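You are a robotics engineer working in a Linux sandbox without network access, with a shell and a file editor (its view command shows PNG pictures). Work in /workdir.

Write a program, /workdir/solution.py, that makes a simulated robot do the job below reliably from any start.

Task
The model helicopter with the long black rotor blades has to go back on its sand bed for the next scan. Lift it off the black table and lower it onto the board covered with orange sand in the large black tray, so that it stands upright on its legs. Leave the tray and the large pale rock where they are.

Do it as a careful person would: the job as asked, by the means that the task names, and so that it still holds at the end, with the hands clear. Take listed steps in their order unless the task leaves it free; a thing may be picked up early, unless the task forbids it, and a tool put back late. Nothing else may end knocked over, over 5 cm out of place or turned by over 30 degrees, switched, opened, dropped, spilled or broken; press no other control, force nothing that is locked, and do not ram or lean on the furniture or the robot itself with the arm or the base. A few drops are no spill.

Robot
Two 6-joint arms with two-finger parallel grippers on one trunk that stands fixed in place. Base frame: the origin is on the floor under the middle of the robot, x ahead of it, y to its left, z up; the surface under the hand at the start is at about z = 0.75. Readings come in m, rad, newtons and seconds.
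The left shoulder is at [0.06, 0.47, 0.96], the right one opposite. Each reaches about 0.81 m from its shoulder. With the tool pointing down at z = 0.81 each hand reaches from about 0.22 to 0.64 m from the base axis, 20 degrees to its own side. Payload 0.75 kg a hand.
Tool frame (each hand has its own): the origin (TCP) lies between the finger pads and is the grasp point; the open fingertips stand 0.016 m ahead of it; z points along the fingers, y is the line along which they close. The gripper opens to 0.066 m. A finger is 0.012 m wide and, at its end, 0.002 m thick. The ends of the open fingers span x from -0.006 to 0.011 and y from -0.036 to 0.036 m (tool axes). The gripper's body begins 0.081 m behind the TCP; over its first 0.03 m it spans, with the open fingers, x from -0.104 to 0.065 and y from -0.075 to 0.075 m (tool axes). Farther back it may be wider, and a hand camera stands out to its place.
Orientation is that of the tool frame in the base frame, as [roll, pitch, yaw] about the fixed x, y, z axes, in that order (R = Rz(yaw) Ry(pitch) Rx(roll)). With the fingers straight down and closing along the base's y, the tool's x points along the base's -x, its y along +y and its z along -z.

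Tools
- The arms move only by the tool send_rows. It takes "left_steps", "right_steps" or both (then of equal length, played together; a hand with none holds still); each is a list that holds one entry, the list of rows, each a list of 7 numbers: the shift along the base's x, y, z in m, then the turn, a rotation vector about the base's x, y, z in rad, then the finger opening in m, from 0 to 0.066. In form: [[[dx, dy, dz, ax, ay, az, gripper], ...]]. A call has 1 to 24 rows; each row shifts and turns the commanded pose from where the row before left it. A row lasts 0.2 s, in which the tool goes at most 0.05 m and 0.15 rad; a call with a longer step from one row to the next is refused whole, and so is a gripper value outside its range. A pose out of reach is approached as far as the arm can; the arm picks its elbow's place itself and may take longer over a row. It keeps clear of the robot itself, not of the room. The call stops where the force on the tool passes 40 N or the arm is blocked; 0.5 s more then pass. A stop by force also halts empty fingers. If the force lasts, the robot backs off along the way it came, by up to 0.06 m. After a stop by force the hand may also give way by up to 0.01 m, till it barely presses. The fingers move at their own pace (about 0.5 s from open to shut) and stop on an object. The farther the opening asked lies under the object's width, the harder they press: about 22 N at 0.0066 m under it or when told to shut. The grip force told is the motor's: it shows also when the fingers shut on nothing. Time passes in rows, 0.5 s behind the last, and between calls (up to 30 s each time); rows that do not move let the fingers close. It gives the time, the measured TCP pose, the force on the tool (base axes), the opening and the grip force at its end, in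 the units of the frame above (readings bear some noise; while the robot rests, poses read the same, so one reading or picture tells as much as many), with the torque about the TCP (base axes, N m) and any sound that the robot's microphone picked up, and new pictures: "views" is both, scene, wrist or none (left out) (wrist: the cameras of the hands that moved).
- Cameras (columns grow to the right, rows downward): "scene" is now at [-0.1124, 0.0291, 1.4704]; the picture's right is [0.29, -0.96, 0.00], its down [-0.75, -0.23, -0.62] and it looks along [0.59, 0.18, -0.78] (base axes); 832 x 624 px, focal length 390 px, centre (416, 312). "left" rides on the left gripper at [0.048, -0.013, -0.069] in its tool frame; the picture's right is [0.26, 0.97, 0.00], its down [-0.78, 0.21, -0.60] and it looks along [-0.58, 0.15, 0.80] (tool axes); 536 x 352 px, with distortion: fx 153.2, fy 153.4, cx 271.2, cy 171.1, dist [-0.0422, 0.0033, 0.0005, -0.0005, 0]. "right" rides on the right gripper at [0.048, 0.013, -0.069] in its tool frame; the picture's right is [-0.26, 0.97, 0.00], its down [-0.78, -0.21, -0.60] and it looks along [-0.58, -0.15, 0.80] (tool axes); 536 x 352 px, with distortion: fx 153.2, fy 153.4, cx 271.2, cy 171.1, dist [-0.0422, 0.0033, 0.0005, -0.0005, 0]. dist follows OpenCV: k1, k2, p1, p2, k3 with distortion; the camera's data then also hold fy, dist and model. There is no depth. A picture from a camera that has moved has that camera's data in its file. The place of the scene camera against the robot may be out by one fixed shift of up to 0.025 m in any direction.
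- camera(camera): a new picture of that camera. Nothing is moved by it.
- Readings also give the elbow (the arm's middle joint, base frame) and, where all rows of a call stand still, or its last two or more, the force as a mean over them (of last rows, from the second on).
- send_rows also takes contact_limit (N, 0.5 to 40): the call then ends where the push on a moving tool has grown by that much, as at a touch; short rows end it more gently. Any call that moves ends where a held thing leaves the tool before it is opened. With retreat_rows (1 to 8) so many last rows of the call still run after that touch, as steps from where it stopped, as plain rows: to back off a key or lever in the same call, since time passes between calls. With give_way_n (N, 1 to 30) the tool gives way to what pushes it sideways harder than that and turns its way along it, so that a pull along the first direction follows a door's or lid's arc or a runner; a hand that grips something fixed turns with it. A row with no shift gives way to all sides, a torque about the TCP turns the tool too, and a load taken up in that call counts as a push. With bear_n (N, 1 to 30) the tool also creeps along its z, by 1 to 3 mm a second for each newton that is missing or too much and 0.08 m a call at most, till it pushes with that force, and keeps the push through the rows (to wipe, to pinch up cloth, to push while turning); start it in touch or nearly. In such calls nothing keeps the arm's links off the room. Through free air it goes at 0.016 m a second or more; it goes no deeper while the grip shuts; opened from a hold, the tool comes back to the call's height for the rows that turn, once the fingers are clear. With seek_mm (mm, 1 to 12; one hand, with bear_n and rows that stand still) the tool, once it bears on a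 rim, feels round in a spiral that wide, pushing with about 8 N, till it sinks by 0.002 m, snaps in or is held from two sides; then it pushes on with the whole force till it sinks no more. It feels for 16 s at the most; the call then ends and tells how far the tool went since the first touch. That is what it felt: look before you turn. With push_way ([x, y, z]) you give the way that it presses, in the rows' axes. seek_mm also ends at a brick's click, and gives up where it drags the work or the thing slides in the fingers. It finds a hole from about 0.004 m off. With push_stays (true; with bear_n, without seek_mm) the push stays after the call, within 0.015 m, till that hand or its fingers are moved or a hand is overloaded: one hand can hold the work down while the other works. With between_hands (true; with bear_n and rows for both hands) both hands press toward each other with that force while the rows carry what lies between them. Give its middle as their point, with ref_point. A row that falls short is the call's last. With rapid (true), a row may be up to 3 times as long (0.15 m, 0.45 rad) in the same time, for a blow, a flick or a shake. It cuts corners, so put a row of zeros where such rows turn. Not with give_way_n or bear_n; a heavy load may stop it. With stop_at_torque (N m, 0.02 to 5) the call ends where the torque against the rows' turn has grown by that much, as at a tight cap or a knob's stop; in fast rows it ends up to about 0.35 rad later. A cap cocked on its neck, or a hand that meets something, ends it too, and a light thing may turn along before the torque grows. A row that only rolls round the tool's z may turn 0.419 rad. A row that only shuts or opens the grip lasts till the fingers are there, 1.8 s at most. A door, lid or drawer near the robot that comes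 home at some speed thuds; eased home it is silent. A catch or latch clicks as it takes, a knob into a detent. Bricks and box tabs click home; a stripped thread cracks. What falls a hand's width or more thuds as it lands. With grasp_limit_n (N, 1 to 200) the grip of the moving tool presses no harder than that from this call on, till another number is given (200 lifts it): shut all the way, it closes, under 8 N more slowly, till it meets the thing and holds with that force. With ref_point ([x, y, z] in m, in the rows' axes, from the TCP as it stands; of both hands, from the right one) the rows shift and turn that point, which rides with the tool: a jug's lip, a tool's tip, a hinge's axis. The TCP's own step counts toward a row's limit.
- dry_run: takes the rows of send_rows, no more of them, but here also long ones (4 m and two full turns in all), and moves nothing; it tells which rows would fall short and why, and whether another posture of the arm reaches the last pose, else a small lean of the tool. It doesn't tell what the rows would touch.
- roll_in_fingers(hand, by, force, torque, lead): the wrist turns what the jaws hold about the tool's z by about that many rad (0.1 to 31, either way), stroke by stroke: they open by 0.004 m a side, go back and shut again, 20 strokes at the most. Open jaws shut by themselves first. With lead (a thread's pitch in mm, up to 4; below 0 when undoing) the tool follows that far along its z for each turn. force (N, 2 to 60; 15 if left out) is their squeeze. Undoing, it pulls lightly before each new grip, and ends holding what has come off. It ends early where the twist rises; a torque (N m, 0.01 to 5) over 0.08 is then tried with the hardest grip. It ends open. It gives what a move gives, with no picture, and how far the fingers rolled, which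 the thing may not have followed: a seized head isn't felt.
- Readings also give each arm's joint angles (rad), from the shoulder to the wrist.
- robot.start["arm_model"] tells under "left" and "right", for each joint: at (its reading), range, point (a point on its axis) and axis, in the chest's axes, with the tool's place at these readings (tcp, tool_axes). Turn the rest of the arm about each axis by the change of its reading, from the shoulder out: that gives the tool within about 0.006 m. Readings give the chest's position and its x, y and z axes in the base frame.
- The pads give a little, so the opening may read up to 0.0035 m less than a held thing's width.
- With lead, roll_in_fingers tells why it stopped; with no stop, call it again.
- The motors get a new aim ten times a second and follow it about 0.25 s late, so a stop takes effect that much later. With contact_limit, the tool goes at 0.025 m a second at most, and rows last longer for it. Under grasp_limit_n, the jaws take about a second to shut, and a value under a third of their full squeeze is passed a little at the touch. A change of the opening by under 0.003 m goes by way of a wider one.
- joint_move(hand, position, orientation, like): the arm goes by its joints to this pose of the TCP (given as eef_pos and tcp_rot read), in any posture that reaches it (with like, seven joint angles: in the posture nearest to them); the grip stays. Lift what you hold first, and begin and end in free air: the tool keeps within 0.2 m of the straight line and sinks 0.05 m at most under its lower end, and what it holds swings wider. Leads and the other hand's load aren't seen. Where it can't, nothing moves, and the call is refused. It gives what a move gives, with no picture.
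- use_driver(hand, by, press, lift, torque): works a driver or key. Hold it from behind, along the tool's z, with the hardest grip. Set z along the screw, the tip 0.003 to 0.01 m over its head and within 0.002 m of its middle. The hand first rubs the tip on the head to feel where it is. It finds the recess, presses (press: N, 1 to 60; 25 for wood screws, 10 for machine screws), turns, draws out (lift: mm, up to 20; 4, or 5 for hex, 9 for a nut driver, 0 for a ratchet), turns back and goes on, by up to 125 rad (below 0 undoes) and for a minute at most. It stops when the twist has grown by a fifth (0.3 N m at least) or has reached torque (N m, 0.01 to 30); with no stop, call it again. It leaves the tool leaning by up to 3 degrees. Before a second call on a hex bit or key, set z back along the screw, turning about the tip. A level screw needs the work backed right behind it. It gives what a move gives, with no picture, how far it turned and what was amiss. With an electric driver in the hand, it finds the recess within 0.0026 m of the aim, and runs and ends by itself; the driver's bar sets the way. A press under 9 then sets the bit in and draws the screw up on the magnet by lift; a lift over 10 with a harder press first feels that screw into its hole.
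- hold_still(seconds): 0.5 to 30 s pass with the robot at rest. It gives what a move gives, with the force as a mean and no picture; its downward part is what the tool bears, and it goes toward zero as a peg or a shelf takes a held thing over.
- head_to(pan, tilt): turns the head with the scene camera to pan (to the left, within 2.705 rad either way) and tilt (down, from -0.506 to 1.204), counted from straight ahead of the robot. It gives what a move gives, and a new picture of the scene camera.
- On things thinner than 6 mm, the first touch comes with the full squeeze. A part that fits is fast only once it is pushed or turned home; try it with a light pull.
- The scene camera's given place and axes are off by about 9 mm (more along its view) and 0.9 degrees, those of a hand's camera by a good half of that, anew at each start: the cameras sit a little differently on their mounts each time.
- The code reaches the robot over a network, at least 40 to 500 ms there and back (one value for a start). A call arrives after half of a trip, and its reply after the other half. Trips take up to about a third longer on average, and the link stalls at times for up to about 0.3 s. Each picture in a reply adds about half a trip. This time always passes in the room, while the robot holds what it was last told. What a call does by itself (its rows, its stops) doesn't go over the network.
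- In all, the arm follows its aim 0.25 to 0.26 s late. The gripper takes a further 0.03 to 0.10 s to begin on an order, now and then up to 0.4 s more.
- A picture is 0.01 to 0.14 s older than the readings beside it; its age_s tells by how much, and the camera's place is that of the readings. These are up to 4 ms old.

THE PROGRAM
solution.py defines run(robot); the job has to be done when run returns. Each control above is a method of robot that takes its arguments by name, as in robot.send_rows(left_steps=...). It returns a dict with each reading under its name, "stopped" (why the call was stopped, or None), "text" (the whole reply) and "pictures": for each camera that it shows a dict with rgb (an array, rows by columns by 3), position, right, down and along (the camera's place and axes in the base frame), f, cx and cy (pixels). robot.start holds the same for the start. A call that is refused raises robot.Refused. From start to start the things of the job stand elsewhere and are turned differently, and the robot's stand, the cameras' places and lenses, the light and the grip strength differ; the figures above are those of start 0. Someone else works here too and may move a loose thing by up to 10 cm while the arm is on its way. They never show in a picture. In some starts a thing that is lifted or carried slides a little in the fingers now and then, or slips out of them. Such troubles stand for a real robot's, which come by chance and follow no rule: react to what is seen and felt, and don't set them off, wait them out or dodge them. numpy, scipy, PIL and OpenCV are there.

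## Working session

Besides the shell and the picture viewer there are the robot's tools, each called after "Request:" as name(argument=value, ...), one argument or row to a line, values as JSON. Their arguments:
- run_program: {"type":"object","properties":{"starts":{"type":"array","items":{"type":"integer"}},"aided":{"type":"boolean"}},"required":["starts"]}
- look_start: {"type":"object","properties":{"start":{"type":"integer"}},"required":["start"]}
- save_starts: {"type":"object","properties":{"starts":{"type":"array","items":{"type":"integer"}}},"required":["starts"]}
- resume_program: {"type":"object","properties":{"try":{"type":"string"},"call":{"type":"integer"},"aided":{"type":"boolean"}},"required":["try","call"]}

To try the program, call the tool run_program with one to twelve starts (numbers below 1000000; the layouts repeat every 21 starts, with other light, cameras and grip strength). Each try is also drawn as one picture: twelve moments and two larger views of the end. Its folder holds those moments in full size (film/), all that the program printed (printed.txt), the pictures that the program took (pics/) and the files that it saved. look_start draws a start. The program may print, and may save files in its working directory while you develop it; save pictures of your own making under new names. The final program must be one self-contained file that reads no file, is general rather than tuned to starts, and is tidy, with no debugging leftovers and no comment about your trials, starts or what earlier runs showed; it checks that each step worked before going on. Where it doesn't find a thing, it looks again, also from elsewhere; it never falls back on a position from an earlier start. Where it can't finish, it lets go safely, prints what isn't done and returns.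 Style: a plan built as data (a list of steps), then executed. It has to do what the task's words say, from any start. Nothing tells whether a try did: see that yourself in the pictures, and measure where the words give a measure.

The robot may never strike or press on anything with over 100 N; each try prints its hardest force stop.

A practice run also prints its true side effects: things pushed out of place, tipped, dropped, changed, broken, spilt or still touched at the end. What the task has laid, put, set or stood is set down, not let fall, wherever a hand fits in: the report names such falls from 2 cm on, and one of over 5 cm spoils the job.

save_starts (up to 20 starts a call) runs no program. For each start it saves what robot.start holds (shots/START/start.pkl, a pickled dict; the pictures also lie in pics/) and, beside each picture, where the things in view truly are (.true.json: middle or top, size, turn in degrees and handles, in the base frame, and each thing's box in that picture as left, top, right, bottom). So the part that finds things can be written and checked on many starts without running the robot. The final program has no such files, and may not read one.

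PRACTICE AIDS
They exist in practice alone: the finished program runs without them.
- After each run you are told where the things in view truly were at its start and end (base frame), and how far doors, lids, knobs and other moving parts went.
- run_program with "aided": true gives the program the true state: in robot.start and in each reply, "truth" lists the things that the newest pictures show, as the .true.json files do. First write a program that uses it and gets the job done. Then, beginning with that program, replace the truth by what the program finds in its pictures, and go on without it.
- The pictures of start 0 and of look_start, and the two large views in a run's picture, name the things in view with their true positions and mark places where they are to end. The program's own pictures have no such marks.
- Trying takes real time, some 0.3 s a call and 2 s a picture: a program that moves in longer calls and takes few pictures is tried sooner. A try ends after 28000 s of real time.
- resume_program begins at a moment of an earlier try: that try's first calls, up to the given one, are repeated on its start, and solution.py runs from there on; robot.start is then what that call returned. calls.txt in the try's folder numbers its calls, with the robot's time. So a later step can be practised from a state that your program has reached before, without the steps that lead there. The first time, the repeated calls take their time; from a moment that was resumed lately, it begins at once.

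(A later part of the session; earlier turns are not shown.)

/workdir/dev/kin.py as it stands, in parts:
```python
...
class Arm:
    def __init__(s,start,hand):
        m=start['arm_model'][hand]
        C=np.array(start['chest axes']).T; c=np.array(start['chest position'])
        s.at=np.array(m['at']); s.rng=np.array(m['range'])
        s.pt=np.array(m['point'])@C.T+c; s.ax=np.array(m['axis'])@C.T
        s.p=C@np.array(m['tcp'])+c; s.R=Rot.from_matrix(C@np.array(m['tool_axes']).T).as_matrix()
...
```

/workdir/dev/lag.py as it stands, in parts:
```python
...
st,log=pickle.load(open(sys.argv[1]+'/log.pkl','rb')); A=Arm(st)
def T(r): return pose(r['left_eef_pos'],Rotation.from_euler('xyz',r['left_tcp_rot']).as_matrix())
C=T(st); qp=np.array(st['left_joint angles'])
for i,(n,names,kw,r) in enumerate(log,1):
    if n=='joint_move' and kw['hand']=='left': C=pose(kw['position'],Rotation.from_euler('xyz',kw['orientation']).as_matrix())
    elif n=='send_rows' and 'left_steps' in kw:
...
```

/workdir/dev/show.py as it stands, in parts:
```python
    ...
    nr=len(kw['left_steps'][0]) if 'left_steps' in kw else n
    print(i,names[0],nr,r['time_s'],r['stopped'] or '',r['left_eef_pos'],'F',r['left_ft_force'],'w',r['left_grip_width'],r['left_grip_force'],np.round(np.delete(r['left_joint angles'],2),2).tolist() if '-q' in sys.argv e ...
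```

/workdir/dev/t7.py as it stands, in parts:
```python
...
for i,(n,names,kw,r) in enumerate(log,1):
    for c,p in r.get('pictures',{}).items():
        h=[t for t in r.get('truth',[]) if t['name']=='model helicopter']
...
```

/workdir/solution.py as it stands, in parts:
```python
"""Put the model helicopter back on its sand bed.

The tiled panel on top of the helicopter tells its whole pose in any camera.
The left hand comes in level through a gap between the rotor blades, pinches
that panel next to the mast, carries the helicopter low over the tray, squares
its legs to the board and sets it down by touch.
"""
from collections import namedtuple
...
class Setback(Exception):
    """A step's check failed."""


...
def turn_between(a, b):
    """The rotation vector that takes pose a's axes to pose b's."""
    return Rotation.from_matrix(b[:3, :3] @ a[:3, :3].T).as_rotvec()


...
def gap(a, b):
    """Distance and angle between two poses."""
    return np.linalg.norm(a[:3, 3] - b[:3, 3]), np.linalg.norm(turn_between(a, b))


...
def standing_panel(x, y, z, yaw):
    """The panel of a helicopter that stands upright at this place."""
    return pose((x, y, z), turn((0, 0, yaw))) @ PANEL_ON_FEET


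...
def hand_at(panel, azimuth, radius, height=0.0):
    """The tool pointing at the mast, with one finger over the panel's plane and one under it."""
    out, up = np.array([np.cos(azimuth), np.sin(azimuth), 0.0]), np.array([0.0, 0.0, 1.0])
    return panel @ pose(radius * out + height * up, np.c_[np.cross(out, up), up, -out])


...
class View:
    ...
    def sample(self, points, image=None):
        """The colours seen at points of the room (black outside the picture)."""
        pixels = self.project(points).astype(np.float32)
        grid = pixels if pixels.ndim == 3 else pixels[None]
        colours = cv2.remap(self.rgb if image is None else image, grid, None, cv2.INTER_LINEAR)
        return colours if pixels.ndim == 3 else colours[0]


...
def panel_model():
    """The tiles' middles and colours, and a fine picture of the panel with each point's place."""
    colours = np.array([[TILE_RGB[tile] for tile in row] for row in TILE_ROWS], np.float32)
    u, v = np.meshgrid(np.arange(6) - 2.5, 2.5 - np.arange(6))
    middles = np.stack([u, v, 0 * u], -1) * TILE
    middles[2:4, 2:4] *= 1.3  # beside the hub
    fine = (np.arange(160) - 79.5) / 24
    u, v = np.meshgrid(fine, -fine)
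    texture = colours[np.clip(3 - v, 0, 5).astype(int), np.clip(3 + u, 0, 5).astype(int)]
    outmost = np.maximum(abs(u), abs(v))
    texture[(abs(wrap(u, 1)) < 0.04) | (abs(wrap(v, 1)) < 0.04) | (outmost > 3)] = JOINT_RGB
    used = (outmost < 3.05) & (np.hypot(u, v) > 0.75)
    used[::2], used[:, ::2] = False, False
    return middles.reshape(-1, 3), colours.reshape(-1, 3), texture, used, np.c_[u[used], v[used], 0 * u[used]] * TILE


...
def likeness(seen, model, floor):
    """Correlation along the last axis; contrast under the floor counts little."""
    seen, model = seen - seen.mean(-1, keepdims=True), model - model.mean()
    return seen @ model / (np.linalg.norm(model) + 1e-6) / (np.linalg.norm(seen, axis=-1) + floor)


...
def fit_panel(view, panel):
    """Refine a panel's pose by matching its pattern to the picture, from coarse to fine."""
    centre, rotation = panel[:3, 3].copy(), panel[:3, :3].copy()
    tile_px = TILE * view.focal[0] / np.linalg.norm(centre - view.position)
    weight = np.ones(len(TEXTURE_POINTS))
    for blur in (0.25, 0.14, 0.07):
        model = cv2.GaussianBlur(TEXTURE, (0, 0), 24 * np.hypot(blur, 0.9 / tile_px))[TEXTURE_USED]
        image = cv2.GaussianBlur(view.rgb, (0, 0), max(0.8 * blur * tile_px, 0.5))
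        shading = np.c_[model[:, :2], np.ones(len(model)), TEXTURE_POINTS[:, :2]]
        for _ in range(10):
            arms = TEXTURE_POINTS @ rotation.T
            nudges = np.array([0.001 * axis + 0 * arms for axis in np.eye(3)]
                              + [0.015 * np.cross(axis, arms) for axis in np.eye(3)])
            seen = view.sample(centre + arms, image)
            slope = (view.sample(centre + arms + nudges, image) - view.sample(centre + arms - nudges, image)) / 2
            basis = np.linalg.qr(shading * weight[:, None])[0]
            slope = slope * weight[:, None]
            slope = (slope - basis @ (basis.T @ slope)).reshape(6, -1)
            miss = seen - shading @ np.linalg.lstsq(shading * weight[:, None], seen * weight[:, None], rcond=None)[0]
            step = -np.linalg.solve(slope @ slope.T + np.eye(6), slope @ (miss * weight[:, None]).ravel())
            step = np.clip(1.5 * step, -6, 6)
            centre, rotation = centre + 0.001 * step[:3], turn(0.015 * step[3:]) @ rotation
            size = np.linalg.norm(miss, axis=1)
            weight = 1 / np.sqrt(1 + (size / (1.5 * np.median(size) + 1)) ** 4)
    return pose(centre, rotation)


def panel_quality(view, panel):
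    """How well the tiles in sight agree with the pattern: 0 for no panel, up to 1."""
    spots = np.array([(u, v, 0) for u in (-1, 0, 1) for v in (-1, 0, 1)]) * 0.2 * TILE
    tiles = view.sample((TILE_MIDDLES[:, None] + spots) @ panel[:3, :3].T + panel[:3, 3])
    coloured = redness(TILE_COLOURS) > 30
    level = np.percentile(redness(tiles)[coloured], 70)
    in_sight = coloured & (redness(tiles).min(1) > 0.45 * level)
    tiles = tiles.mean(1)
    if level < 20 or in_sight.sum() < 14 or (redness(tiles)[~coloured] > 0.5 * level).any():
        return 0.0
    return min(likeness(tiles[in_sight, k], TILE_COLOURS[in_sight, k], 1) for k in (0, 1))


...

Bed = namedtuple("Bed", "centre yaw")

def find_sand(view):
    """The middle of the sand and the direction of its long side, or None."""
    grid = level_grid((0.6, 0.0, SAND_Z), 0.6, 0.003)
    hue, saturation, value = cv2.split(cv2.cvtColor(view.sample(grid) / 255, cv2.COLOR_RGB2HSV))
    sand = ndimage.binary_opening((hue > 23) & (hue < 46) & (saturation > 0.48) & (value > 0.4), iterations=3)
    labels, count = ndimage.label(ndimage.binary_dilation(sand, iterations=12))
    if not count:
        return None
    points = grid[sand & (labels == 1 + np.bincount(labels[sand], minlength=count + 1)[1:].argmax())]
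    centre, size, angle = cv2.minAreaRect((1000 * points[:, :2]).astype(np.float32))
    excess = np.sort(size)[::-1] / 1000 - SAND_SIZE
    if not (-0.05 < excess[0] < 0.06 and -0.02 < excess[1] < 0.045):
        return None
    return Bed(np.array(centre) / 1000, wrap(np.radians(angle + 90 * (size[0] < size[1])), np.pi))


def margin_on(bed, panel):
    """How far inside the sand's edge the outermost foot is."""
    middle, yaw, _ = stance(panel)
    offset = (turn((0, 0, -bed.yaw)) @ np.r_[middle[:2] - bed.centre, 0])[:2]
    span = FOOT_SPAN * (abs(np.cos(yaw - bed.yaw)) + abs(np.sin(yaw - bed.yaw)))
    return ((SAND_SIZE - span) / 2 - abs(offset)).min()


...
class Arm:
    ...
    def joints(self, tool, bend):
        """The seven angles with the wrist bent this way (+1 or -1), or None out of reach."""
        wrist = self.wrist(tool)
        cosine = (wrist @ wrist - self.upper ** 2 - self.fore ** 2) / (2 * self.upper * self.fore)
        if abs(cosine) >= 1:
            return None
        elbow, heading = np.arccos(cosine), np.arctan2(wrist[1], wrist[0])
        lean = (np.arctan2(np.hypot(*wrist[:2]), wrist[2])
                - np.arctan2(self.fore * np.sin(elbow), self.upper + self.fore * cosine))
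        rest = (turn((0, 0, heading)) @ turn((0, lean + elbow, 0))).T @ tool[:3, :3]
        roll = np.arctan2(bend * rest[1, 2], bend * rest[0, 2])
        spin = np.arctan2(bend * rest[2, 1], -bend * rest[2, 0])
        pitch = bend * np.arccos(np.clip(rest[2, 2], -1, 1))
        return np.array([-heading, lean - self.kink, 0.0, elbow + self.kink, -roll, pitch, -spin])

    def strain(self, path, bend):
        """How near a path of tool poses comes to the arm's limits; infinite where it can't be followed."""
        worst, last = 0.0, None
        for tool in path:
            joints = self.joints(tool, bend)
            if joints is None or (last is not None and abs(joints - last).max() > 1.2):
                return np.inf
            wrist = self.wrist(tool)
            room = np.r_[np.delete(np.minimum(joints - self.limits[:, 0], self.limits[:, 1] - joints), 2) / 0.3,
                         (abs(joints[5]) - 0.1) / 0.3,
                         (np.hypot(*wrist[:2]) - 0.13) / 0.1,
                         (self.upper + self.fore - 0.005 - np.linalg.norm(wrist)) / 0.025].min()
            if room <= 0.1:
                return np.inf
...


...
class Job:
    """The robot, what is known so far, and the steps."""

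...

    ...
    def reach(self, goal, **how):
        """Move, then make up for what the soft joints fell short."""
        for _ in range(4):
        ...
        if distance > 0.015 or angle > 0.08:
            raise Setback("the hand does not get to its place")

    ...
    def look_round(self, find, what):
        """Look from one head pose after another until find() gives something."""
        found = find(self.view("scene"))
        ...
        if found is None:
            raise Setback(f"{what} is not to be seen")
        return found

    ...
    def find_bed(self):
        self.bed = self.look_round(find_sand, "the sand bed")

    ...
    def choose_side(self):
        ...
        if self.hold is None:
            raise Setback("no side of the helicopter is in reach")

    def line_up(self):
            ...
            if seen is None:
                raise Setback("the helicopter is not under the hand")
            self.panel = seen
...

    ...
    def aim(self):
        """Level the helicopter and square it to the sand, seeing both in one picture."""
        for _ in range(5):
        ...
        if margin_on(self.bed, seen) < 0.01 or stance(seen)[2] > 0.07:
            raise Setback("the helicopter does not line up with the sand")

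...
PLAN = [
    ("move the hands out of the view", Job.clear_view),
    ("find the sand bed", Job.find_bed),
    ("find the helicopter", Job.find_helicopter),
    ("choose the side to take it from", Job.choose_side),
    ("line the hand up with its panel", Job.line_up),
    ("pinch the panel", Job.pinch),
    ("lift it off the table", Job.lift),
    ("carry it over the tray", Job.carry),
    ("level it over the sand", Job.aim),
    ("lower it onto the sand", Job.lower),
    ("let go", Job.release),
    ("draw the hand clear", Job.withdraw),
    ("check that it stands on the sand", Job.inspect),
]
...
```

View /workdir/pics/m.png

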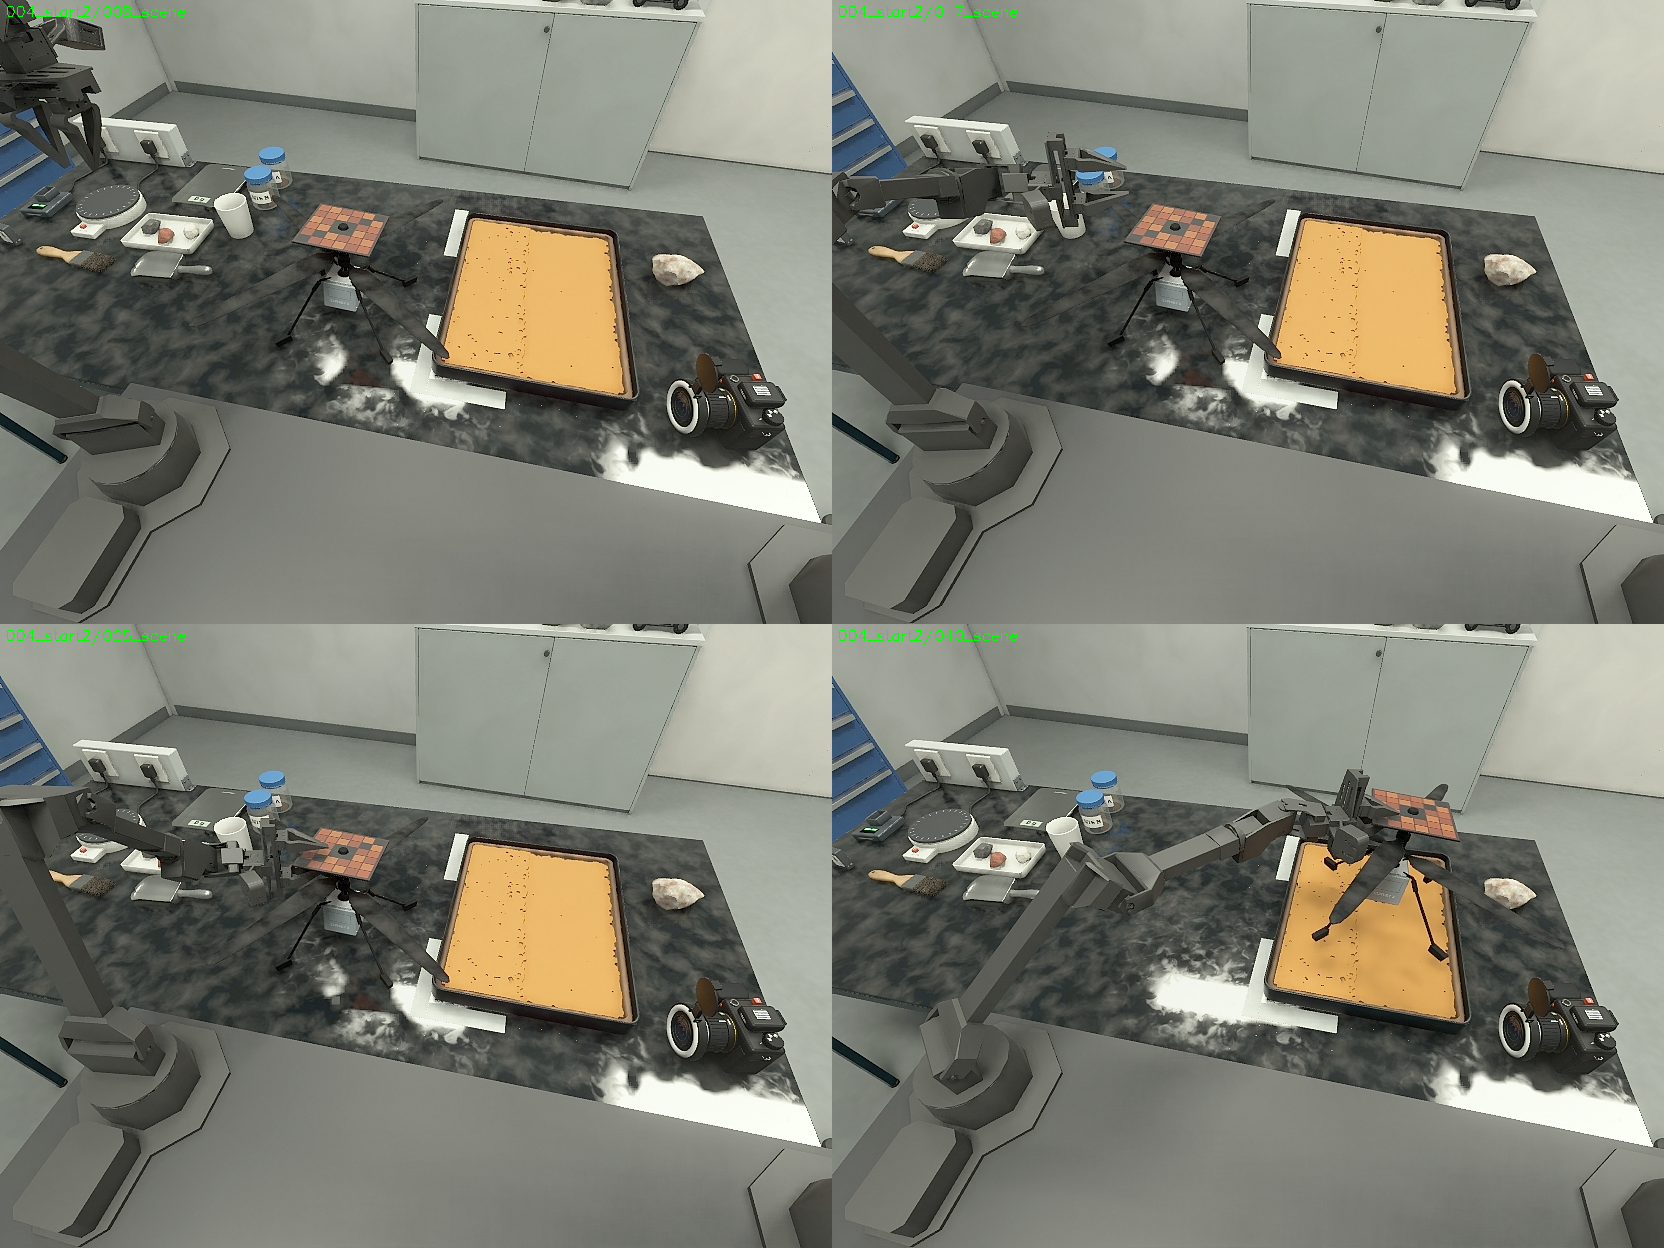

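```bash
cd /workdir; cp dev/main.py dev/main_v1.py; cat > dev/main.py <<'EOF'
"""Put the model helicopter back on its sand bed.

The tiled panel on top of the helicopter tells its whole pose in any camera.
The left hand comes in level through a gap between the rotor blades, pinches
that panel next to the mast, carries the helicopter low over the tray, squares
its legs to the board and sets it down by touch.
"""
from collections import namedtuple
from itertools import product

import cv2
import numpy as np
from scipy import ndimage
from scipy.spatial.transform import Rotation

# The things (m, rad). The helicopter's frame lies on the ground amid its feet.
TABLE_Z = 0.75
SAND_Z = TABLE_Z + 0.017
SAND_SIZE = np.array([0.47, 0.344])
FEET = 0.263 / 2 * np.array([(1, 1, 0), (1, -1, 0), (-1, 1, 0), (-1, -1, 0)])
PANEL_CENTRE = np.array([0.0119, 0.0142, 0.2253])
MAST_LEAN = np.radians(8.0) * np.array([-0.766, 0.643, 0.0])
TILE = 0.022
TILE_ROWS = ("RODROG", "DRODGO", "ODGGDR", "ROGGOD", "DGODRO", "GDRODR")
TILE_RGB = {"R": (170, 96, 76), "D": (143, 89, 77), "O": (177, 113, 80), "G": (73, 72, 72)}
JOINT_RGB = (98, 80, 76)
BLADE_GAPS = np.radians([10.0, 100.0, 190.0, 280.0])

# The hand's distances from the mast and heights over the panel; the feet's heights.
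HOLD_RADIUS = 0.042
CLEAR_RADIUS = 0.112
LOOK_HEIGHT = 0.11
SAFE_HEIGHT = 0.19
OPENING = 0.044
CARRY_Z = TABLE_Z + 0.075
HOVER_Z = SAND_Z + 0.035

# The robot. Friction lets the shoulder and the elbow stand this far off their commands.
SLACK = np.array([0.0, 0.018, 0.0, 0.008, 0.0, 0.0, 0.0])
HEAD_POSES = ((0.2, 0.85), (0.55, 0.85), (-0.15, 0.85), (0.2, 1.1))
PARK = {"left": (0.30, 0.56, 1.20), "right": (0.28, -0.52, 1.15)}
FINGERS_DOWN = np.diag([-1.0, 1.0, -1.0])
ATTEMPTS = 10


class Setback(Exception):
    """A step's check failed."""


# ---------------------------------------------------------------- poses

def pose(position=(0, 0, 0), rotation=np.eye(3)):
    out = np.eye(4)
    out[:3, :3], out[:3, 3] = rotation, position
    return out


def turn(vector):
    return Rotation.from_rotvec(vector).as_matrix()


def turn_between(a, b):
    """The rotation vector that takes pose a's axes to pose b's."""
    return Rotation.from_matrix(b[:3, :3] @ a[:3, :3].T).as_rotvec()


def raised(frame, by):
    return pose((0, 0, by)) @ frame


def between(a, b, share):
    return pose(a[:3, 3] + share * (b[:3, 3] - a[:3, 3]), turn(share * turn_between(a, b)) @ a[:3, :3])


def gap(a, b):
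    """Distance and angle between two poses."""
    return np.linalg.norm(a[:3, 3] - b[:3, 3]), np.linalg.norm(turn_between(a, b))


def placed(points, frame):
    return points @ frame[:3, :3].T + frame[:3, 3]


def wrap(angle, period=2 * np.pi):
    return (angle + period / 2) % period - period / 2


PANEL_ON_FEET = pose(PANEL_CENTRE, turn(MAST_LEAN))
FEET_ON_PANEL = np.linalg.inv(PANEL_ON_FEET)


def standing_panel(x, y, z, yaw):
    """The panel of a helicopter that stands upright at this place."""
    return pose((x, y, z), turn((0, 0, yaw))) @ PANEL_ON_FEET


def yaw_of(panel):
    body = panel @ FEET_ON_PANEL
    return np.arctan2(body[1, 0] - body[0, 1], body[0, 0] + body[1, 1])


def tilt_of(panel):
    return np.arccos(min((panel @ FEET_ON_PANEL)[2, 2], 1.0))


def feet_of(panel):
    return placed(FEET, panel @ FEET_ON_PANEL)


def aloft(panel, z=CARRY_Z):
    """The panel's pose with the lowest foot at this height."""
    return raised(panel, z - feet_of(panel)[:, 2].min())


def hand_at(panel, azimuth, radius, height=0.0):
    """The tool pointing at the mast, with one finger over the panel's plane and one under it."""
    c, s = np.cos(azimuth), np.sin(azimuth)
    return panel @ pose((radius * c, radius * s, height), [(s, 0, -c), (-c, 0, -s), (0, 1, 0)])


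# ---------------------------------------------------------------- seeing

class View:
    """A picture with its camera; lift corrects the camera's height."""

    def __init__(self, picture, lift=0.0):
        self.rgb = np.asarray(picture["rgb"], np.float32)
        self.position = np.array(picture["position"], float) + (0, 0, lift)
        self.axes = np.array([picture["right"], picture["down"], picture["along"]], float).T
        self.focal = np.array([picture["f"], picture.get("fy", picture["f"])], float)
        self.centre = np.array([picture["cx"], picture["cy"]], float) - 0.5
        self.dist = np.array(picture.get("dist", np.zeros(5)), float)

    def project(self, points):
        local = (points - self.position) @ self.axes
        x, y = np.moveaxis(np.clip(local[..., :2] / np.maximum(local[..., 2:], 1e-3), -2.8, 2.8), -1, 0)
        k1, k2, p1, p2, k3 = self.dist
        r = x * x + y * y
        radial = 1 + r * (k1 + r * (k2 + r * k3))
        bent = np.stack([x * radial + 2 * p1 * x * y + p2 * (r + 2 * x * x),
                         y * radial + 2 * p2 * x * y + p1 * (r + 2 * y * y)], -1)
        return bent * self.focal + self.centre

    def sample(self, points, image=None):
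        """The colours seen at points of the room (black outside the picture)."""
        pixels = self.project(points).astype(np.float32)
        grid = pixels if pixels.ndim == 3 else pixels[None]
        colours = cv2.remap(self.rgb if image is None else image, grid, None, cv2.INTER_LINEAR)
        return colours if pixels.ndim == 3 else colours[0]

    def drift(self, panel, other):
        """How far two poses of the panel lie apart across the line of sight."""
        pixels = self.project(placed(TILE_MIDDLES, panel)) - self.project(placed(TILE_MIDDLES, other))
        return np.linalg.norm(pixels / self.focal, axis=1).mean() * (panel[:3, 3] - self.position) @ self.axes[:, 2]


def level_grid(centre, reach, step):
    line = np.arange(-reach, reach + step / 2, step)
    x, y = np.meshgrid(line, line, indexing="ij")
    return np.stack([x, y, 0 * x], -1) + centre


def redness(colours):
    return colours[..., 0] - colours[..., 2]


def panel_model():
    """The tiles' middles and colours, and a fine picture of the panel with each point's place."""
    colours = np.array([[TILE_RGB[tile] for tile in row] for row in TILE_ROWS], np.float32)
    u, v = np.meshgrid(np.arange(6) - 2.5, 2.5 - np.arange(6))
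    middles = np.stack([u, v, 0 * u], -1) * TILE
    middles[2:4, 2:4] *= 1.3  # beside the hub
    fine = (np.arange(160) - 79.5) / 24
    u, v = np.meshgrid(fine, -fine)
    texture = colours[np.clip(3 - v, 0, 5).astype(int), np.clip(3 + u, 0, 5).astype(int)]
    outmost = np.maximum(abs(u), abs(v))
    texture[(abs(wrap(u, 1)) < 0.04) | (abs(wrap(v, 1)) < 0.04) | (outmost > 3)] = JOINT_RGB
    used = (outmost < 3.05) & (np.hypot(u, v) > 0.75)
    used[::2], used[:, ::2] = False, False
    return middles.reshape(-1, 3), colours.reshape(-1, 3), texture, used, np.c_[u[used], v[used], 0 * u[used]] * TILE


TILE_MIDDLES, TILE_COLOURS, TEXTURE, TEXTURE_USED, TEXTURE_POINTS = panel_model()


def likeness(seen, model, floor):
    """Correlation along the last axis; contrast under the floor counts little."""
    seen, model = seen - seen.mean(-1, keepdims=True), model - model.mean()
    return seen @ model / (np.linalg.norm(model) + 1e-6) / (np.linalg.norm(seen, axis=-1) + floor)


def panel_guesses(view, centres, rotations, count):
    """The most panel-like of the poses given by grids of centres and a list of rotations."""
    image = cv2.GaussianBlur(view.rgb, (0, 0), 1.0)
    found = []
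    for grid in centres:
        colours = view.sample(grid, image)
        reddish = (redness(colours) > 0.1 * colours.sum(-1) + 3) & (colours[..., 0] > colours[..., 1])
        width = int(5 * TILE / np.linalg.norm(grid[1, 0] - grid[0, 0]))
        places = grid[ndimage.uniform_filter(reddish.astype(float), width) > 0.3][:30000]
        for rotation in rotations if len(places) else ():
            tiles = view.sample(places[:, None] + TILE_MIDDLES @ rotation.T, image)
            score = (likeness(redness(tiles), redness(TILE_COLOURS), 20)
                     + likeness(tiles[..., 1], TILE_COLOURS[:, 1], 20))
            found.append((score.max(), pose(places[score.argmax()], rotation)))
    return [guess for _, guess in sorted(found, key=lambda item: -item[0])[:count]]


def fit_panel(view, panel):
    """Refine a panel's pose by matching its pattern to the picture, from coarse to fine."""
    centre, rotation = panel[:3, 3].copy(), panel[:3, :3].copy()
    tile_px = TILE * view.focal[0] / np.linalg.norm(centre - view.position)
    weight = np.ones(len(TEXTURE_POINTS))
    for blur in (0.25, 0.14, 0.07):
        model = cv2.GaussianBlur(TEXTURE, (0, 0), 24 * np.hypot(blur, 0.9 / tile_px))[TEXTURE_USED]
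        image = cv2.GaussianBlur(view.rgb, (0, 0), max(0.8 * blur * tile_px, 0.5))
        shading = np.c_[model[:, :2], np.ones(len(model)), TEXTURE_POINTS[:, :2]]
        for _ in range(10):
            arms = TEXTURE_POINTS @ rotation.T
            nudges = np.array([0.001 * axis + 0 * arms for axis in np.eye(3)]
                              + [0.015 * np.cross(axis, arms) for axis in np.eye(3)])
            seen = view.sample(centre + arms, image)
            slope = (view.sample(centre + arms + nudges, image) - view.sample(centre + arms - nudges, image)) / 2
            basis = np.linalg.qr(shading * weight[:, None])[0]
            slope = slope * weight[:, None]
            slope = (slope - basis @ (basis.T @ slope)).reshape(6, -1)
            miss = seen - shading @ np.linalg.lstsq(shading * weight[:, None], seen * weight[:, None], rcond=None)[0]
            step = -np.linalg.solve(slope @ slope.T + np.eye(6), slope @ (miss * weight[:, None]).ravel())
            step = np.clip(1.5 * step, -6, 6)
            centre, rotation = centre + 0.001 * step[:3], turn(0.015 * step[3:]) @ rotation
            size = np.linalg.norm(miss, axis=1)
            weight = 1 / np.sqrt(1 + (size / (1.5 * np.median(size) + 1)) ** 4)
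    return pose(centre, rotation)


def panel_quality(view, panel):
    """How well the tiles in sight agree with the pattern: 0 for no panel, up to 1."""
    spots = np.array([(u, v, 0) for u in (-1, 0, 1) for v in (-1, 0, 1)]) * 0.2 * TILE
    tiles = view.sample(placed(TILE_MIDDLES[:, None] + spots, panel))
    coloured = redness(TILE_COLOURS) > 30
    level = np.percentile(redness(tiles)[coloured], 70)
    in_sight = coloured & (redness(tiles).min(1) > 0.45 * level)
    tiles = tiles.mean(1)
    if level < 20 or in_sight.sum() < 14 or (redness(tiles)[~coloured] > 0.5 * level).any():
        return 0.0
    return min(likeness(tiles[in_sight, k], TILE_COLOURS[in_sight, k], 1) for k in (0, 1))


def best_panel(view, guesses):
    """The best of the refined guesses, or None if none is a panel."""
    best, highest = None, 0.45
    for guess in guesses:
        panel = fit_panel(view, guess)
        quality = panel_quality(view, panel)
        if quality > highest:
            best, highest = panel, quality
        if highest > 0.85:
            break
    return best


def search_panel(view, z=TABLE_Z + PANEL_CENTRE[2]):
    """The panel of an upright helicopter anywhere at about this height, or None."""
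    centres = [level_grid((0.55, 0.15, z + lift), 0.6, 0.007) for lift in (-0.015, 0.025)]
    rotations = [standing_panel(0, 0, 0, yaw)[:3, :3] for yaw in np.radians(np.arange(0, 360, 7.5))]
    return best_panel(view, panel_guesses(view, centres, rotations, 8))


def panel_near(view, expected):
    """The panel, sought first about where it is expected, or None."""
    centres = [level_grid(expected[:3, 3] + (0, 0, lift), 0.09, 0.005) for lift in (-0.025, 0, 0.025)]
    rotations = [turn((0, 0, yaw)) @ expected[:3, :3] for yaw in np.radians([-14, -7, 0, 7, 14])]
    panel = best_panel(view, panel_guesses(view, centres, rotations, 5))
    return search_panel(view, expected[2, 3]) if panel is None else panel


Bed = namedtuple("Bed", "centre yaw")


def find_sand(view):
    """The middle of the sand and the direction of its long side, or None."""
    grid = level_grid((0.6, 0.0, SAND_Z), 0.6, 0.003)
    hue, saturation, value = cv2.split(cv2.cvtColor(view.sample(grid) / 255, cv2.COLOR_RGB2HSV))
    sand = ndimage.binary_opening((hue > 23) & (hue < 46) & (saturation > 0.48) & (value > 0.4), iterations=3)
    labels, count = ndimage.label(ndimage.binary_dilation(sand, iterations=12))
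    if not count:
        return None
    points = grid[sand & (labels == 1 + np.bincount(labels[sand], minlength=count + 1)[1:].argmax())]
    centre, size, angle = cv2.minAreaRect((1000 * points[:, :2]).astype(np.float32))
    excess = np.sort(size)[::-1] / 1000 - SAND_SIZE
    if not (-0.05 < excess[0] < 0.06 and -0.02 < excess[1] < 0.045):
        return None
    return Bed(np.array(centre) / 1000, wrap(np.radians(angle + 90 * (size[0] < size[1])), np.pi))


def margin_on(bed, panel):
    """How far inside the sand's edge the outermost foot is."""
    feet = (feet_of(panel) - (*bed.centre, 0)) @ turn((0, 0, bed.yaw))
    return (SAND_SIZE / 2 - abs(feet[:, :2])).min()


# ---------------------------------------------------------------- reaching

class Arm:
    """The left arm in closed form: its last three axes meet in the wrist."""

    def __init__(self, start):
        model = start["arm_model"]["left"]
        points = np.array(model["point"])
        upper, fore = points[3] - points[1], points[5] - points[3]
        self.shoulder = np.array(start["chest position"]) + points[1] @ np.array(start["chest axes"])
        self.upper, self.fore = np.linalg.norm(upper), np.linalg.norm(fore)
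        self.hand = np.linalg.norm(model["tcp"] - points[5])
        self.kink = model["at"][3] - np.arccos(upper @ fore / self.upper / self.fore)
        self.limits = np.array(model["range"])

    def wrist(self, tool):
        return tool[:3, 3] - self.hand * tool[:3, 2] - self.shoulder

    def tool(self, joints):
        upper = turn((0, 0, -joints[0])) @ turn((0, joints[1] + self.kink, 0))
        fore = upper @ turn((0, joints[3] - self.kink, 0))
        hand = fore @ Rotation.from_euler("ZYZ", joints[4:] * (-1, 1, -1)).as_matrix()
        return pose(self.shoulder + self.upper * upper[:, 2] + self.fore * fore[:, 2] + self.hand * hand[:, 2], hand)

    def joints(self, tool, bend):
        """The seven angles with the wrist bent this way (+1 or -1), or None out of reach."""
        wrist = self.wrist(tool)
        cosine = (wrist @ wrist - self.upper ** 2 - self.fore ** 2) / (2 * self.upper * self.fore)
        if abs(cosine) >= 1:
            return None
        elbow, heading = np.arccos(cosine), np.arctan2(wrist[1], wrist[0])
        lean = (np.arctan2(np.hypot(*wrist[:2]), wrist[2])
                - np.arctan2(self.fore * np.sin(elbow), self.upper + self.fore * cosine))
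        rest = (turn((0, 0, heading)) @ turn((0, lean + elbow, 0))).T @ tool[:3, :3]
        roll = np.arctan2(bend * rest[1, 2], bend * rest[0, 2])
        spin = np.arctan2(bend * rest[2, 1], -bend * rest[2, 0])
        pitch = bend * np.arccos(np.clip(rest[2, 2], -1, 1))
        return np.array([-heading, lean - self.kink, 0.0, elbow + self.kink, -roll, pitch, -spin])

    def strain(self, path, bend):
        """How near a path of tool poses comes to the arm's limits; infinite where it can't be followed."""
        worst, last = 0.0, None
        for tool in path:
            joints = self.joints(tool, bend)
            if joints is None or (last is not None and abs(joints - last).max() > 1.2):
                return np.inf
            wrist = self.wrist(tool)
            room = np.r_[np.delete(np.minimum(joints - self.limits[:, 0], self.limits[:, 1] - joints), 2) / 0.3,
                         (abs(joints[5]) - 0.1) / 0.3,
                         (np.hypot(*wrist[:2]) - 0.13) / 0.1,
                         (self.upper + self.fore - 0.015 - np.linalg.norm(wrist)) / 0.028].min()
            if room <= 0.1:
                return np.inf
            worst, last = max(worst, 2 / min(room, 1.0) - 2), joints
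        return worst


def choose_spot(arm, bed, yaw, grip, bend):
    """The cost and the panel's pose of the best place on the sand, near its middle and squared to it.

    The grip is the tool's pose in the panel's frame.
    """
    square = yaw + wrap(bed.yaw - yaw, np.pi / 2)
    options = [((along / 0.02) ** 2 + across / 0.02 + (skew / 4) ** 2, along, across, skew)
               for along, across, skew in product((0, -0.015, -0.03, -0.045, -0.06), (0, 0.01), (0, 3, -3, 6, -6))]
    best, lowest = None, np.inf
    for price, along, across, skew in sorted(options):
        if price >= lowest:
            break
        spot = standing_panel(*(*bed.centre, SAND_Z) + turn((0, 0, bed.yaw)) @ (along, across, 0),
                              square + np.radians(skew))
        path = [aloft(spot) @ grip, spot @ grip, spot @ grip @ pose((0, 0, HOLD_RADIUS - CLEAR_RADIUS))]
        cost = price + arm.strain(path, bend)
        if cost < lowest and margin_on(bed, spot) > 0.02:
            best, lowest = spot, cost
    return lowest, best


Hold = namedtuple("Hold", "entry azimuth bend swing")


def choose_hold(arm, panel, bed, eye, tried):
    """The side to take the panel from that suits the arm and leaves the panel in the eye's sight, or None."""
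    yaw, best, lowest = yaw_of(panel), None, np.inf
    to_eye = np.arctan2(*(eye - panel[:3, 3])[1::-1])
    for aside, middle, bend in product(np.radians([0, 5, -5, 10, -10, 15, -15, 20]), BLADE_GAPS, (-1, 1)):
        entry, azimuth = middle + np.clip(aside, -0.17, 0.09), middle + aside
        grip = hand_at(np.eye(4), azimuth, HOLD_RADIUS)
        pick = [hand_at(panel, entry, CLEAR_RADIUS, height) for height in (SAFE_HEIGHT, LOOK_HEIGHT, 0.0)]
        price = (abs(aside) / 0.17 + 1.5 * (abs(wrap(yaw + azimuth - to_eye)) < 0.7)
                 + sum(hold.bend == bend and abs(hold.azimuth - azimuth) < 0.7 for hold in tried))
        if price + arm.strain(pick + [panel @ grip], bend) >= lowest:
            continue
        for swing in np.radians([0, -90, 90]) + wrap(bed.yaw - yaw, np.pi / 2):
            cost, spot = choose_spot(arm, bed, yaw + swing, grip, bend)
            if price + cost >= lowest:
                continue
            route = [panel] + [between(aloft(panel), aloft(spot), share) for share in np.linspace(0, 1, 10)]
            cost += price + 0.3 * abs(swing) + arm.strain(pick + [on_way @ grip for on_way in route], bend)
            if cost < lowest:
                best, lowest = Hold(entry, azimuth, bend, swing), cost
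    return best


# ---------------------------------------------------------------- the job

class Job:
    """The robot, what is known so far, and the steps."""

    def __init__(self, robot):
        self.robot, self.now, self.arm = robot, robot.start, Arm(robot.start)
        self.opening = {"left": OPENING, "right": OPENING}
        self.lead = 0 * SLACK  # of the left arm's commands over its joints
        self.eye_lift = None  # what the scene camera's given height is off by
        self.bed = None
        self.resting = None  # the standing panel, as the scene camera has it
        self.target = None  # the same, as the hand's camera has it
        self.askew = np.eye(4)  # the hand as read, in the frame of the true hand
        self.hold, self.tried = None, []
        self.final_yaw = None
        self.grip = None  # the tool in the frame of the panel that it holds
        self.engaged = False  # the hand is down among the blades

    # Moving

    def tool(self, hand="left"):
        return pose(self.now[hand + "_eef_pos"], Rotation.from_euler("xyz", self.now[hand + "_tcp_rot"]).as_matrix())

    def bend(self):
        return np.copysign(1, self.now["left_joint angles"][5])

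    def send(self, steps, hand="left"):
        """Play shifts and turns, cut into rows of a length that the robot takes."""
        rows = []
        for step in map(np.array, steps):
            parts = int(max(np.linalg.norm(step[:3]) / 0.045, np.linalg.norm(step[3:]) / 0.14)) + 1
            rows += [[*map(float, step / parts), self.opening[hand]]] * parts
        for first in range(0, len(rows), 24):
            self.now = self.robot.send_rows(**{hand + "_steps": [rows[first:first + 24]]})
            if self.now["stopped"]:
                self.lead = SLACK.copy()
                raise Setback(f"the {hand} hand {self.now['stopped']}")

    def commands(self, path):
        """The commands that take the left tool along a path, taking up the slack of a joint that turns back."""
        joints = [self.arm.joints(tool, self.bend()) for tool in path]
        if any(angles is None for angles in joints):
            raise Setback("the way is out of reach")
        out = []
        for before, after in zip(joints[:1] + joints, joints):
            self.lead = np.clip(self.lead + 6 * (after - before), -SLACK, SLACK)
            out.append(self.arm.tool(after + self.lead))
        return out

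    def move(self, goal, hand="left", speed=0.12, pivot=np.eye(4)):
        """Go to a tool pose in legs that ease in and out; the pivot (in the tool's frame) goes straight."""
        distance, angle = gap(self.tool(hand) @ pivot, goal @ pivot)
        rows = 5 * max(distance / speed, angle / (3 * speed))
        legs = int(rows / 18) + 1
        shares = (1 - np.cos(np.linspace(0, np.pi, int(rows / legs) + 3))) / 2
        for left in range(legs, 0, -1):
            path = [between(self.tool(hand) @ pivot, goal @ pivot, share / left) @ np.linalg.inv(pivot)
                    for share in shares]
            path = self.commands(path) if hand == "left" else path
            self.send([np.r_[b[:3, 3] - a[:3, 3], turn_between(a, b)] for a, b in zip(path, path[1:])], hand)

    def reach(self, goal, speed):
        """Move, then make up for what the soft joints fell short."""
        for _ in range(3):
            self.move(goal, speed=speed)
            distance, angle = gap(self.tool(), goal)
            if distance < 0.005 and angle < 0.03:
                return
        if distance > 0.015 or angle > 0.08:
            raise Setback("the hand does not get to its place")

    def change_posture(self, goal, bend):
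        self.now = self.robot.joint_move(hand="left", position=goal[:3, 3].tolist(),
                                         orientation=Rotation.from_matrix(goal[:3, :3]).as_euler("xyz").tolist(),
                                         like=self.arm.joints(goal, bend).tolist())
        self.lead = 0 * SLACK
        if self.now["stopped"]:
            raise Setback(f"the left arm {self.now['stopped']}")

    def set_fingers(self, opening):
        self.opening["left"] = opening
        self.send(np.zeros((4, 6)))

    def beside(self, azimuth, radius, height=0.0):
        return hand_at(self.target, azimuth, radius, height) @ self.askew

    def holding(self):
        return self.grip is not None and 0.001 < self.now["left_grip_width"] < 0.012

    def held_panel(self):
        if not self.holding():
            raise Setback("the helicopter is not in the hand")
        return self.tool() @ np.linalg.inv(self.grip)

    def carry_to(self, panel, speed):
        self.move(panel @ self.grip, speed=speed, pivot=np.linalg.inv(self.grip))

    # Looking

    def scene(self):
        return View(self.robot.camera(camera="scene")["pictures"]["scene"], self.eye_lift or 0.0)

    def look_round(self, find, what):
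        """Look from one head pose after another until find() gives something."""
        found = find(self.scene())
        for pan, tilt in HEAD_POSES[1:] + HEAD_POSES[:1]:
            if found is None:
                self.now = self.robot.head_to(pan=pan, tilt=tilt)
                found = find(self.scene())
        if found is None:
            raise Setback(f"{what} is not to be seen")
        return found

    def sight(self, expected):
        return self.look_round(lambda view: panel_near(view, expected), "the helicopter")

    def check_unmoved(self):
        view = self.scene()
        seen = panel_near(view, self.resting)
        if seen is not None and view.drift(seen, self.resting) > 0.01:
            raise Setback("the helicopter has moved")

    def follow_slide(self, seen):
        """Take note of how the panel lies in the hand now."""
        if seen is not None:
            if gap(seen, self.held_panel())[0] > 0.09 or self.held_panel()[2, 3] - seen[2, 3] > 0.04:
                raise Setback("the helicopter has not come along with the hand")
            self.grip = np.linalg.inv(seen) @ self.tool()
        return self.held_panel()

    def best_spot(self):
        spot = choose_spot(self.arm, self.bed, self.final_yaw, self.grip, self.bend())[1]
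        if spot is None:
            raise Setback("the sand is out of reach with this grip")
        return spot

    def check_footing(self, panel):
        height = feet_of(panel)[:, 2].mean() - SAND_Z
        if margin_on(self.bed, panel) < 0.003 or tilt_of(panel) > 0.08 or abs(height) > 0.02:
            raise Setback("it does not stand with all four feet on the sand")

    # Steps

    def clear_view(self):
        for hand in ("right", "left"):
            park = pose(PARK[hand], FINGERS_DOWN)
            if self.tool(hand)[2, 3] < 1.08:
                self.move(raised(self.tool(hand), 1.1 - self.tool(hand)[2, 3]), hand, speed=0.08)
            if gap(self.tool(hand), park)[1] < 0.5:
                self.move(park, hand)
            else:
                self.change_posture(park, 1)
        self.now = self.robot.head_to(pan=HEAD_POSES[0][0], tilt=HEAD_POSES[0][1])

    def find_helicopter(self):
        """It stands on the table at first, which tells the camera's true height."""
        self.resting = self.look_round(search_panel, "the helicopter")
        if self.eye_lift is None:
            self.eye_lift = TABLE_Z + PANEL_CENTRE[2] - self.resting[2, 3]
            self.resting = raised(self.resting, self.eye_lift)

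    def find_bed(self):
        self.bed = self.look_round(find_sand, "the sand bed")

    def choose_side(self):
        self.hold = choose_hold(self.arm, self.resting, self.bed, self.scene().position, self.tried)
        if self.hold is None:
            raise Setback("no side of the helicopter is in reach")
        self.tried.append(self.hold)
        self.final_yaw = yaw_of(self.resting) + self.hold.swing

    def measure(self):
        """The hand's camera tells where the panel is; the scene camera tells how it is turned."""
        self.target, self.askew = self.resting, np.eye(4)
        self.change_posture(self.beside(self.hold.entry, CLEAR_RADIUS, SAFE_HEIGHT), self.hold.bend)
        for _ in range(4):
            self.move(self.beside(self.hold.entry, CLEAR_RADIUS, LOOK_HEIGHT), speed=0.08)
            seen = panel_near(View(self.robot.camera(camera="left")["pictures"]["left"]), self.target)
            if seen is None or gap(seen, self.resting)[0] > 0.1 or gap(seen, self.resting)[1] > 0.2:
                raise Setback("the helicopter is not under the hand")
            true_hand = pose(self.tool()[:3, 3], turn(turn_between(seen, self.resting)) @ self.tool()[:3, :3])
            self.askew = np.linalg.inv(true_hand) @ self.tool()
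            self.target = true_hand @ np.linalg.inv(self.tool()) @ seen
            distance, angle = gap(self.tool(), self.beside(self.hold.entry, CLEAR_RADIUS, LOOK_HEIGHT))
            if distance < 0.012 and angle < 0.05:
                break
        self.check_unmoved()

    def sink(self):
        self.engaged = True
        self.reach(self.beside(self.hold.entry, CLEAR_RADIUS), 0.06)
        self.check_unmoved()

    def pinch(self):
        self.reach(self.beside(self.hold.azimuth, HOLD_RADIUS), 0.04)
        self.check_unmoved()
        self.set_fingers(0.0)
        self.grip = np.linalg.inv(self.resting) @ self.tool()
        self.held_panel()

    def lift(self):
        self.reach(aloft(self.held_panel()) @ self.grip, 0.04)
        self.follow_slide(panel_near(self.scene(), self.held_panel()))

    def carry(self):
        for left in (3, 2, 1):
            self.carry_to(aloft(between(self.held_panel(), self.best_spot(), 1 / left)), 0.06)
            self.follow_slide(panel_near(self.scene(), self.held_panel()))

    def aim(self):
        """Level the helicopter and square it to the sand, seeing both with the same camera."""
        bed = find_sand(self.scene())
        if bed is not None and np.linalg.norm(bed.centre - self.bed.centre) > 0.035:
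            self.bed = bed
        for _ in range(5):
            self.carry_to(aloft(self.best_spot(), HOVER_Z), 0.03)
            panel = self.follow_slide(self.sight(self.held_panel()))
            distance, angle = gap(panel, aloft(self.best_spot(), HOVER_Z))
            if distance < 0.009 and angle < 0.035:
                return
        if margin_on(self.bed, panel) < 0.012 or tilt_of(panel) > 0.07:
            raise Setback("the helicopter does not line up with the sand")

    def go_back(self):
        """Unless it hangs over the sand, bring the helicopter over the place that it came from."""
        if self.holding() and margin_on(self.bed, self.held_panel()) < 0:
            self.carry_to(aloft(self.held_panel()), 0.04)
            self.carry_to(aloft(self.resting), 0.06)

    def lower(self):
        """Sink in small steps till the soft arm no longer follows, then take the excess back."""
        behind = 0.0
        for _ in range(25 if self.holding() else 0):
            before = self.tool()
            self.move(raised(before, -0.006), speed=0.02)
            behind += self.tool()[2, 3] - before[2, 3] + 0.006
            if behind > 0.02:
                self.send([(0, 0, behind - 0.01, 0, 0, 0)])
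                return
        if self.holding():
            raise Setback("the feet meet no ground")

    def check_landing(self):
        self.check_footing(self.sight(self.held_panel()))

    def release(self):
        if self.holding():
            self.resting = self.held_panel()
        self.grip = None
        self.set_fingers(OPENING)

    def withdraw(self):
        if self.engaged:
            start = self.tool()
            for back in (0.02, 0.05, 0.085):
                self.move(start @ pose((0, 0, -back)), speed=0.03)
            self.engaged = False
        if self.tool()[2, 3] < 1.17:
            self.move(raised(self.tool(), 1.19 - self.tool()[2, 3]), speed=0.08)

    def inspect(self):
        self.resting = self.sight(self.resting)
        self.check_footing(self.resting)
        print(f"Done: it stands with its feet {1000 * margin_on(self.bed, self.resting):.0f} mm inside the sand's edge,"
              f" leaning by {np.degrees(tilt_of(self.resting)):.1f} degrees.")


TAKE = [
    ("move the hands out of the view", Job.clear_view),
    ("find the helicopter", Job.find_helicopter),
    ("find the sand bed", Job.find_bed),
    ("choose the side to take it from", Job.choose_side),
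    ("measure its panel against the hand", Job.measure),
    ("sink between the blades", Job.sink),
    ("pinch the panel", Job.pinch),
]
PLACE = [
    ("lift it", Job.lift),
    ("carry it over the tray", Job.carry),
    ("square it to the sand", Job.aim),
    ("lower it onto the sand", Job.lower),
    ("check where its feet are", Job.check_landing),
    ("let go", Job.release),
    ("draw the hand clear", Job.withdraw),
    ("check that it stands on the sand", Job.inspect),
]
LEAVE = [
    ("bring it over level ground", Job.go_back),
    ("set it down", Job.lower),
    ("let go", Job.release),
    ("draw the hand clear", Job.withdraw),
]


def execute(job, plan):
    """Do the steps in their order; tell whether all of them worked."""
    for name, step in plan:
        try:
            step(job)
        except (Setback, job.robot.Refused) as reason:
            print(f"Could not {name}: {reason}")
            return False
    return True


def run(robot):
    job, plan = Job(robot), TAKE + PLACE
    for _ in range(ATTEMPTS):
        if execute(job, plan):
            return
        if job.holding() and plan is not PLACE:
            plan = PLACE
        else:
            plan = TAKE + PLACE
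            for step in LEAVE:
                execute(job, [step])
    for step in LEAVE:
        execute(job, [step])
    print("Not done: the helicopter is not known to stand upright on the sand.")
EOF
cat > dev/t6.py <<'EOF'
import sys,time; sys.path.insert(0,'dev')
from main import *
import pickle,json,os
np.set_printoptions(precision=3,suppress=True,linewidth=170)
st=pickle.load(open('shots/0/start.pkl','rb')); A=Arm(st)
q=np.array([.3,.2,0,1.1,-1,-.6,.4]); print(A.joints(A.tool(q),-1))
for s in sorted(int(x) for x in os.listdir('shots') if os.path.exists(f'shots/{x}/start.pkl')):
    T={t['name']:t for c in ('left','right','scene') for t in json.load(open(f'shots/{s}/pics/000_{c}.true.json'))['things']}
    h=T['model helicopter']; P=standing_panel(*h['centre'][:2],0.75,np.radians(h['yaw']))
    B=Bed(np.array(T['sandy wooden board']['top'][:2]),np.radians(-1))
    t=time.time(); H=choose_hold(A,P,B,np.array([-.1,.02,1.47]),[]); t2=time.time()-t
    g=hand_at(np.eye(4),H.azimuth,HOLD_RADIUS); c,S=choose_spot(A,B,yaw_of(P)+H.swing,g,H.bend)
    print(s,'%.1f'%t2,'az',round(np.degrees(H.azimuth)),'base',round(np.degrees(wrap(H.azimuth+yaw_of(P)))),H.bend,'swing',round(np.degrees(H.swing)),'off',feet_of(S).mean(0)[:2]-B.centre,'skew',round(np.degrees(wrap(yaw_of(S)-B.yaw,np.pi/2))),'d %.3f'%np.linalg.norm(A.wrist(S@g)),'rho %.3f'%np.hypot(*A.wrist(hand_at(P,H.entry,CLEAR_RADIUS))[:2]),A.joints(hand_at(P,H.entry,CLEAR_RADIUS),H.bend))
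EOF
python dev/t6.py
```

```text
[ 0.3  0.2  0.   1.1 -1.  -0.6  0.4]
0 0.1 az -5 base -137 1 swing -49 off [-0.03   0.011] skew -3 d 0.571 rho 0.423 [ 1.296  0.617  0.     1.792 -1.192  2.007  0.79 ]
2 0.4 az 210 base 121 -1 swing -2 off [-0.015  0.01 ] skew 0 d 0.562 rho 0.381 [-0.341  0.369  0.     1.965 -1.697 -1.537 -0.685]
4 0.2 az 190 base 158 -1 swing -59 off [-0.045  0.011] skew 3 d 0.567 rho 0.212 [ 0.276 -0.029  0.     2.605 -0.143 -0.902 -1.404]
5 0.1 az 10 base 126 1 swing -27 off [0. 0.] skew 0 d 0.546 rho 0.296 [-0.432  0.394  0.     2.314  1.789  1.588  1.906]
6 0.2 az 205 base 137 -1 swing -23 off [0. 0.] skew 0 d 0.550 rho 0.337 [-0.438  0.267  0.     2.141 -1.494 -1.348 -0.754]
7 0.2 az 270 base 159 -1 swing -70 off [-0.015  0.   ] skew 0 d 0.556 rho 0.183 [-0.127 -0.107  0.     2.703 -0.586 -0.991 -1.368]
8 0.3 az 0 base 122 1 swing -33 off [-0.015  0.   ] skew 0 d 0.566 rho 0.202 [-0.619  0.235  0.     2.658  1.534  1.673  1.713]
9 0.4 az 20 base 127 1 swing -18 off [0. 0.] skew 0 d 0.560 rho 0.320 [-0.395  0.441  0.     2.223  1.766  1.599  1.962]
10 0.1 az 195 base 111 -1 swing -7 off [0. 0.] skew 0 d 0.543 rho 0.332 [-0.581  0.255  0.     2.162 -1.811 -1.629 -0.785]
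11 0.3 az 290 base 110 1 swing -1 off [ 0. -0.] skew 0 d 0.548 rho 0.360 [-0.347  0.347  0.     2.056  1.46   1.564  2.191]
12 0.1 az 280 base 101 1 swing -2 off [0. 0.] skew 0 d 0.525 rho 0.362 [-0.347  0.345  0.     2.046  1.4    1.607  2.205]
13 0.0 az 285 base 82 1 swing 22 off [ 0. -0.] skew 0 d 0.520 rho 0.394 [-0.485  0.426  0.     1.914  1.055  1.94   2.134]
14 0.1 az 105 base 86 1 swing 18 off [0. 0.] skew 0 d 0.550 rho 0.404 [-0.355  0.57   0.     1.876  1.291  1.899  2.352]
15 0.1 az 10 base 142 -1 swing -43 off [0. 0.] skew 0 d 0.546 rho 0.242 [-0.235  0.312  0.     2.515 -0.901 -1.482 -1.414]
17 0.1 az 280 base 94 1 swing 5 off [ 0. -0.] skew 0 d 0.535 rho 0.376 [-0.469  0.377  0.     1.988  1.221  1.776  2.186]
18 0.2 az 280 base 104 1 swing -5 off [ 0. -0.] skew 0 d 0.535 rho 0.326 [-0.416  0.262  0.     2.189  1.385  1.607  2.143]
19 0.4 az 185 base 133 -1 swing -39 off [-0.03   0.011] skew 3 d 0.561 rho 0.188 [-0.441 -0.081  0.     2.688 -1.357 -1.332 -0.947]
```

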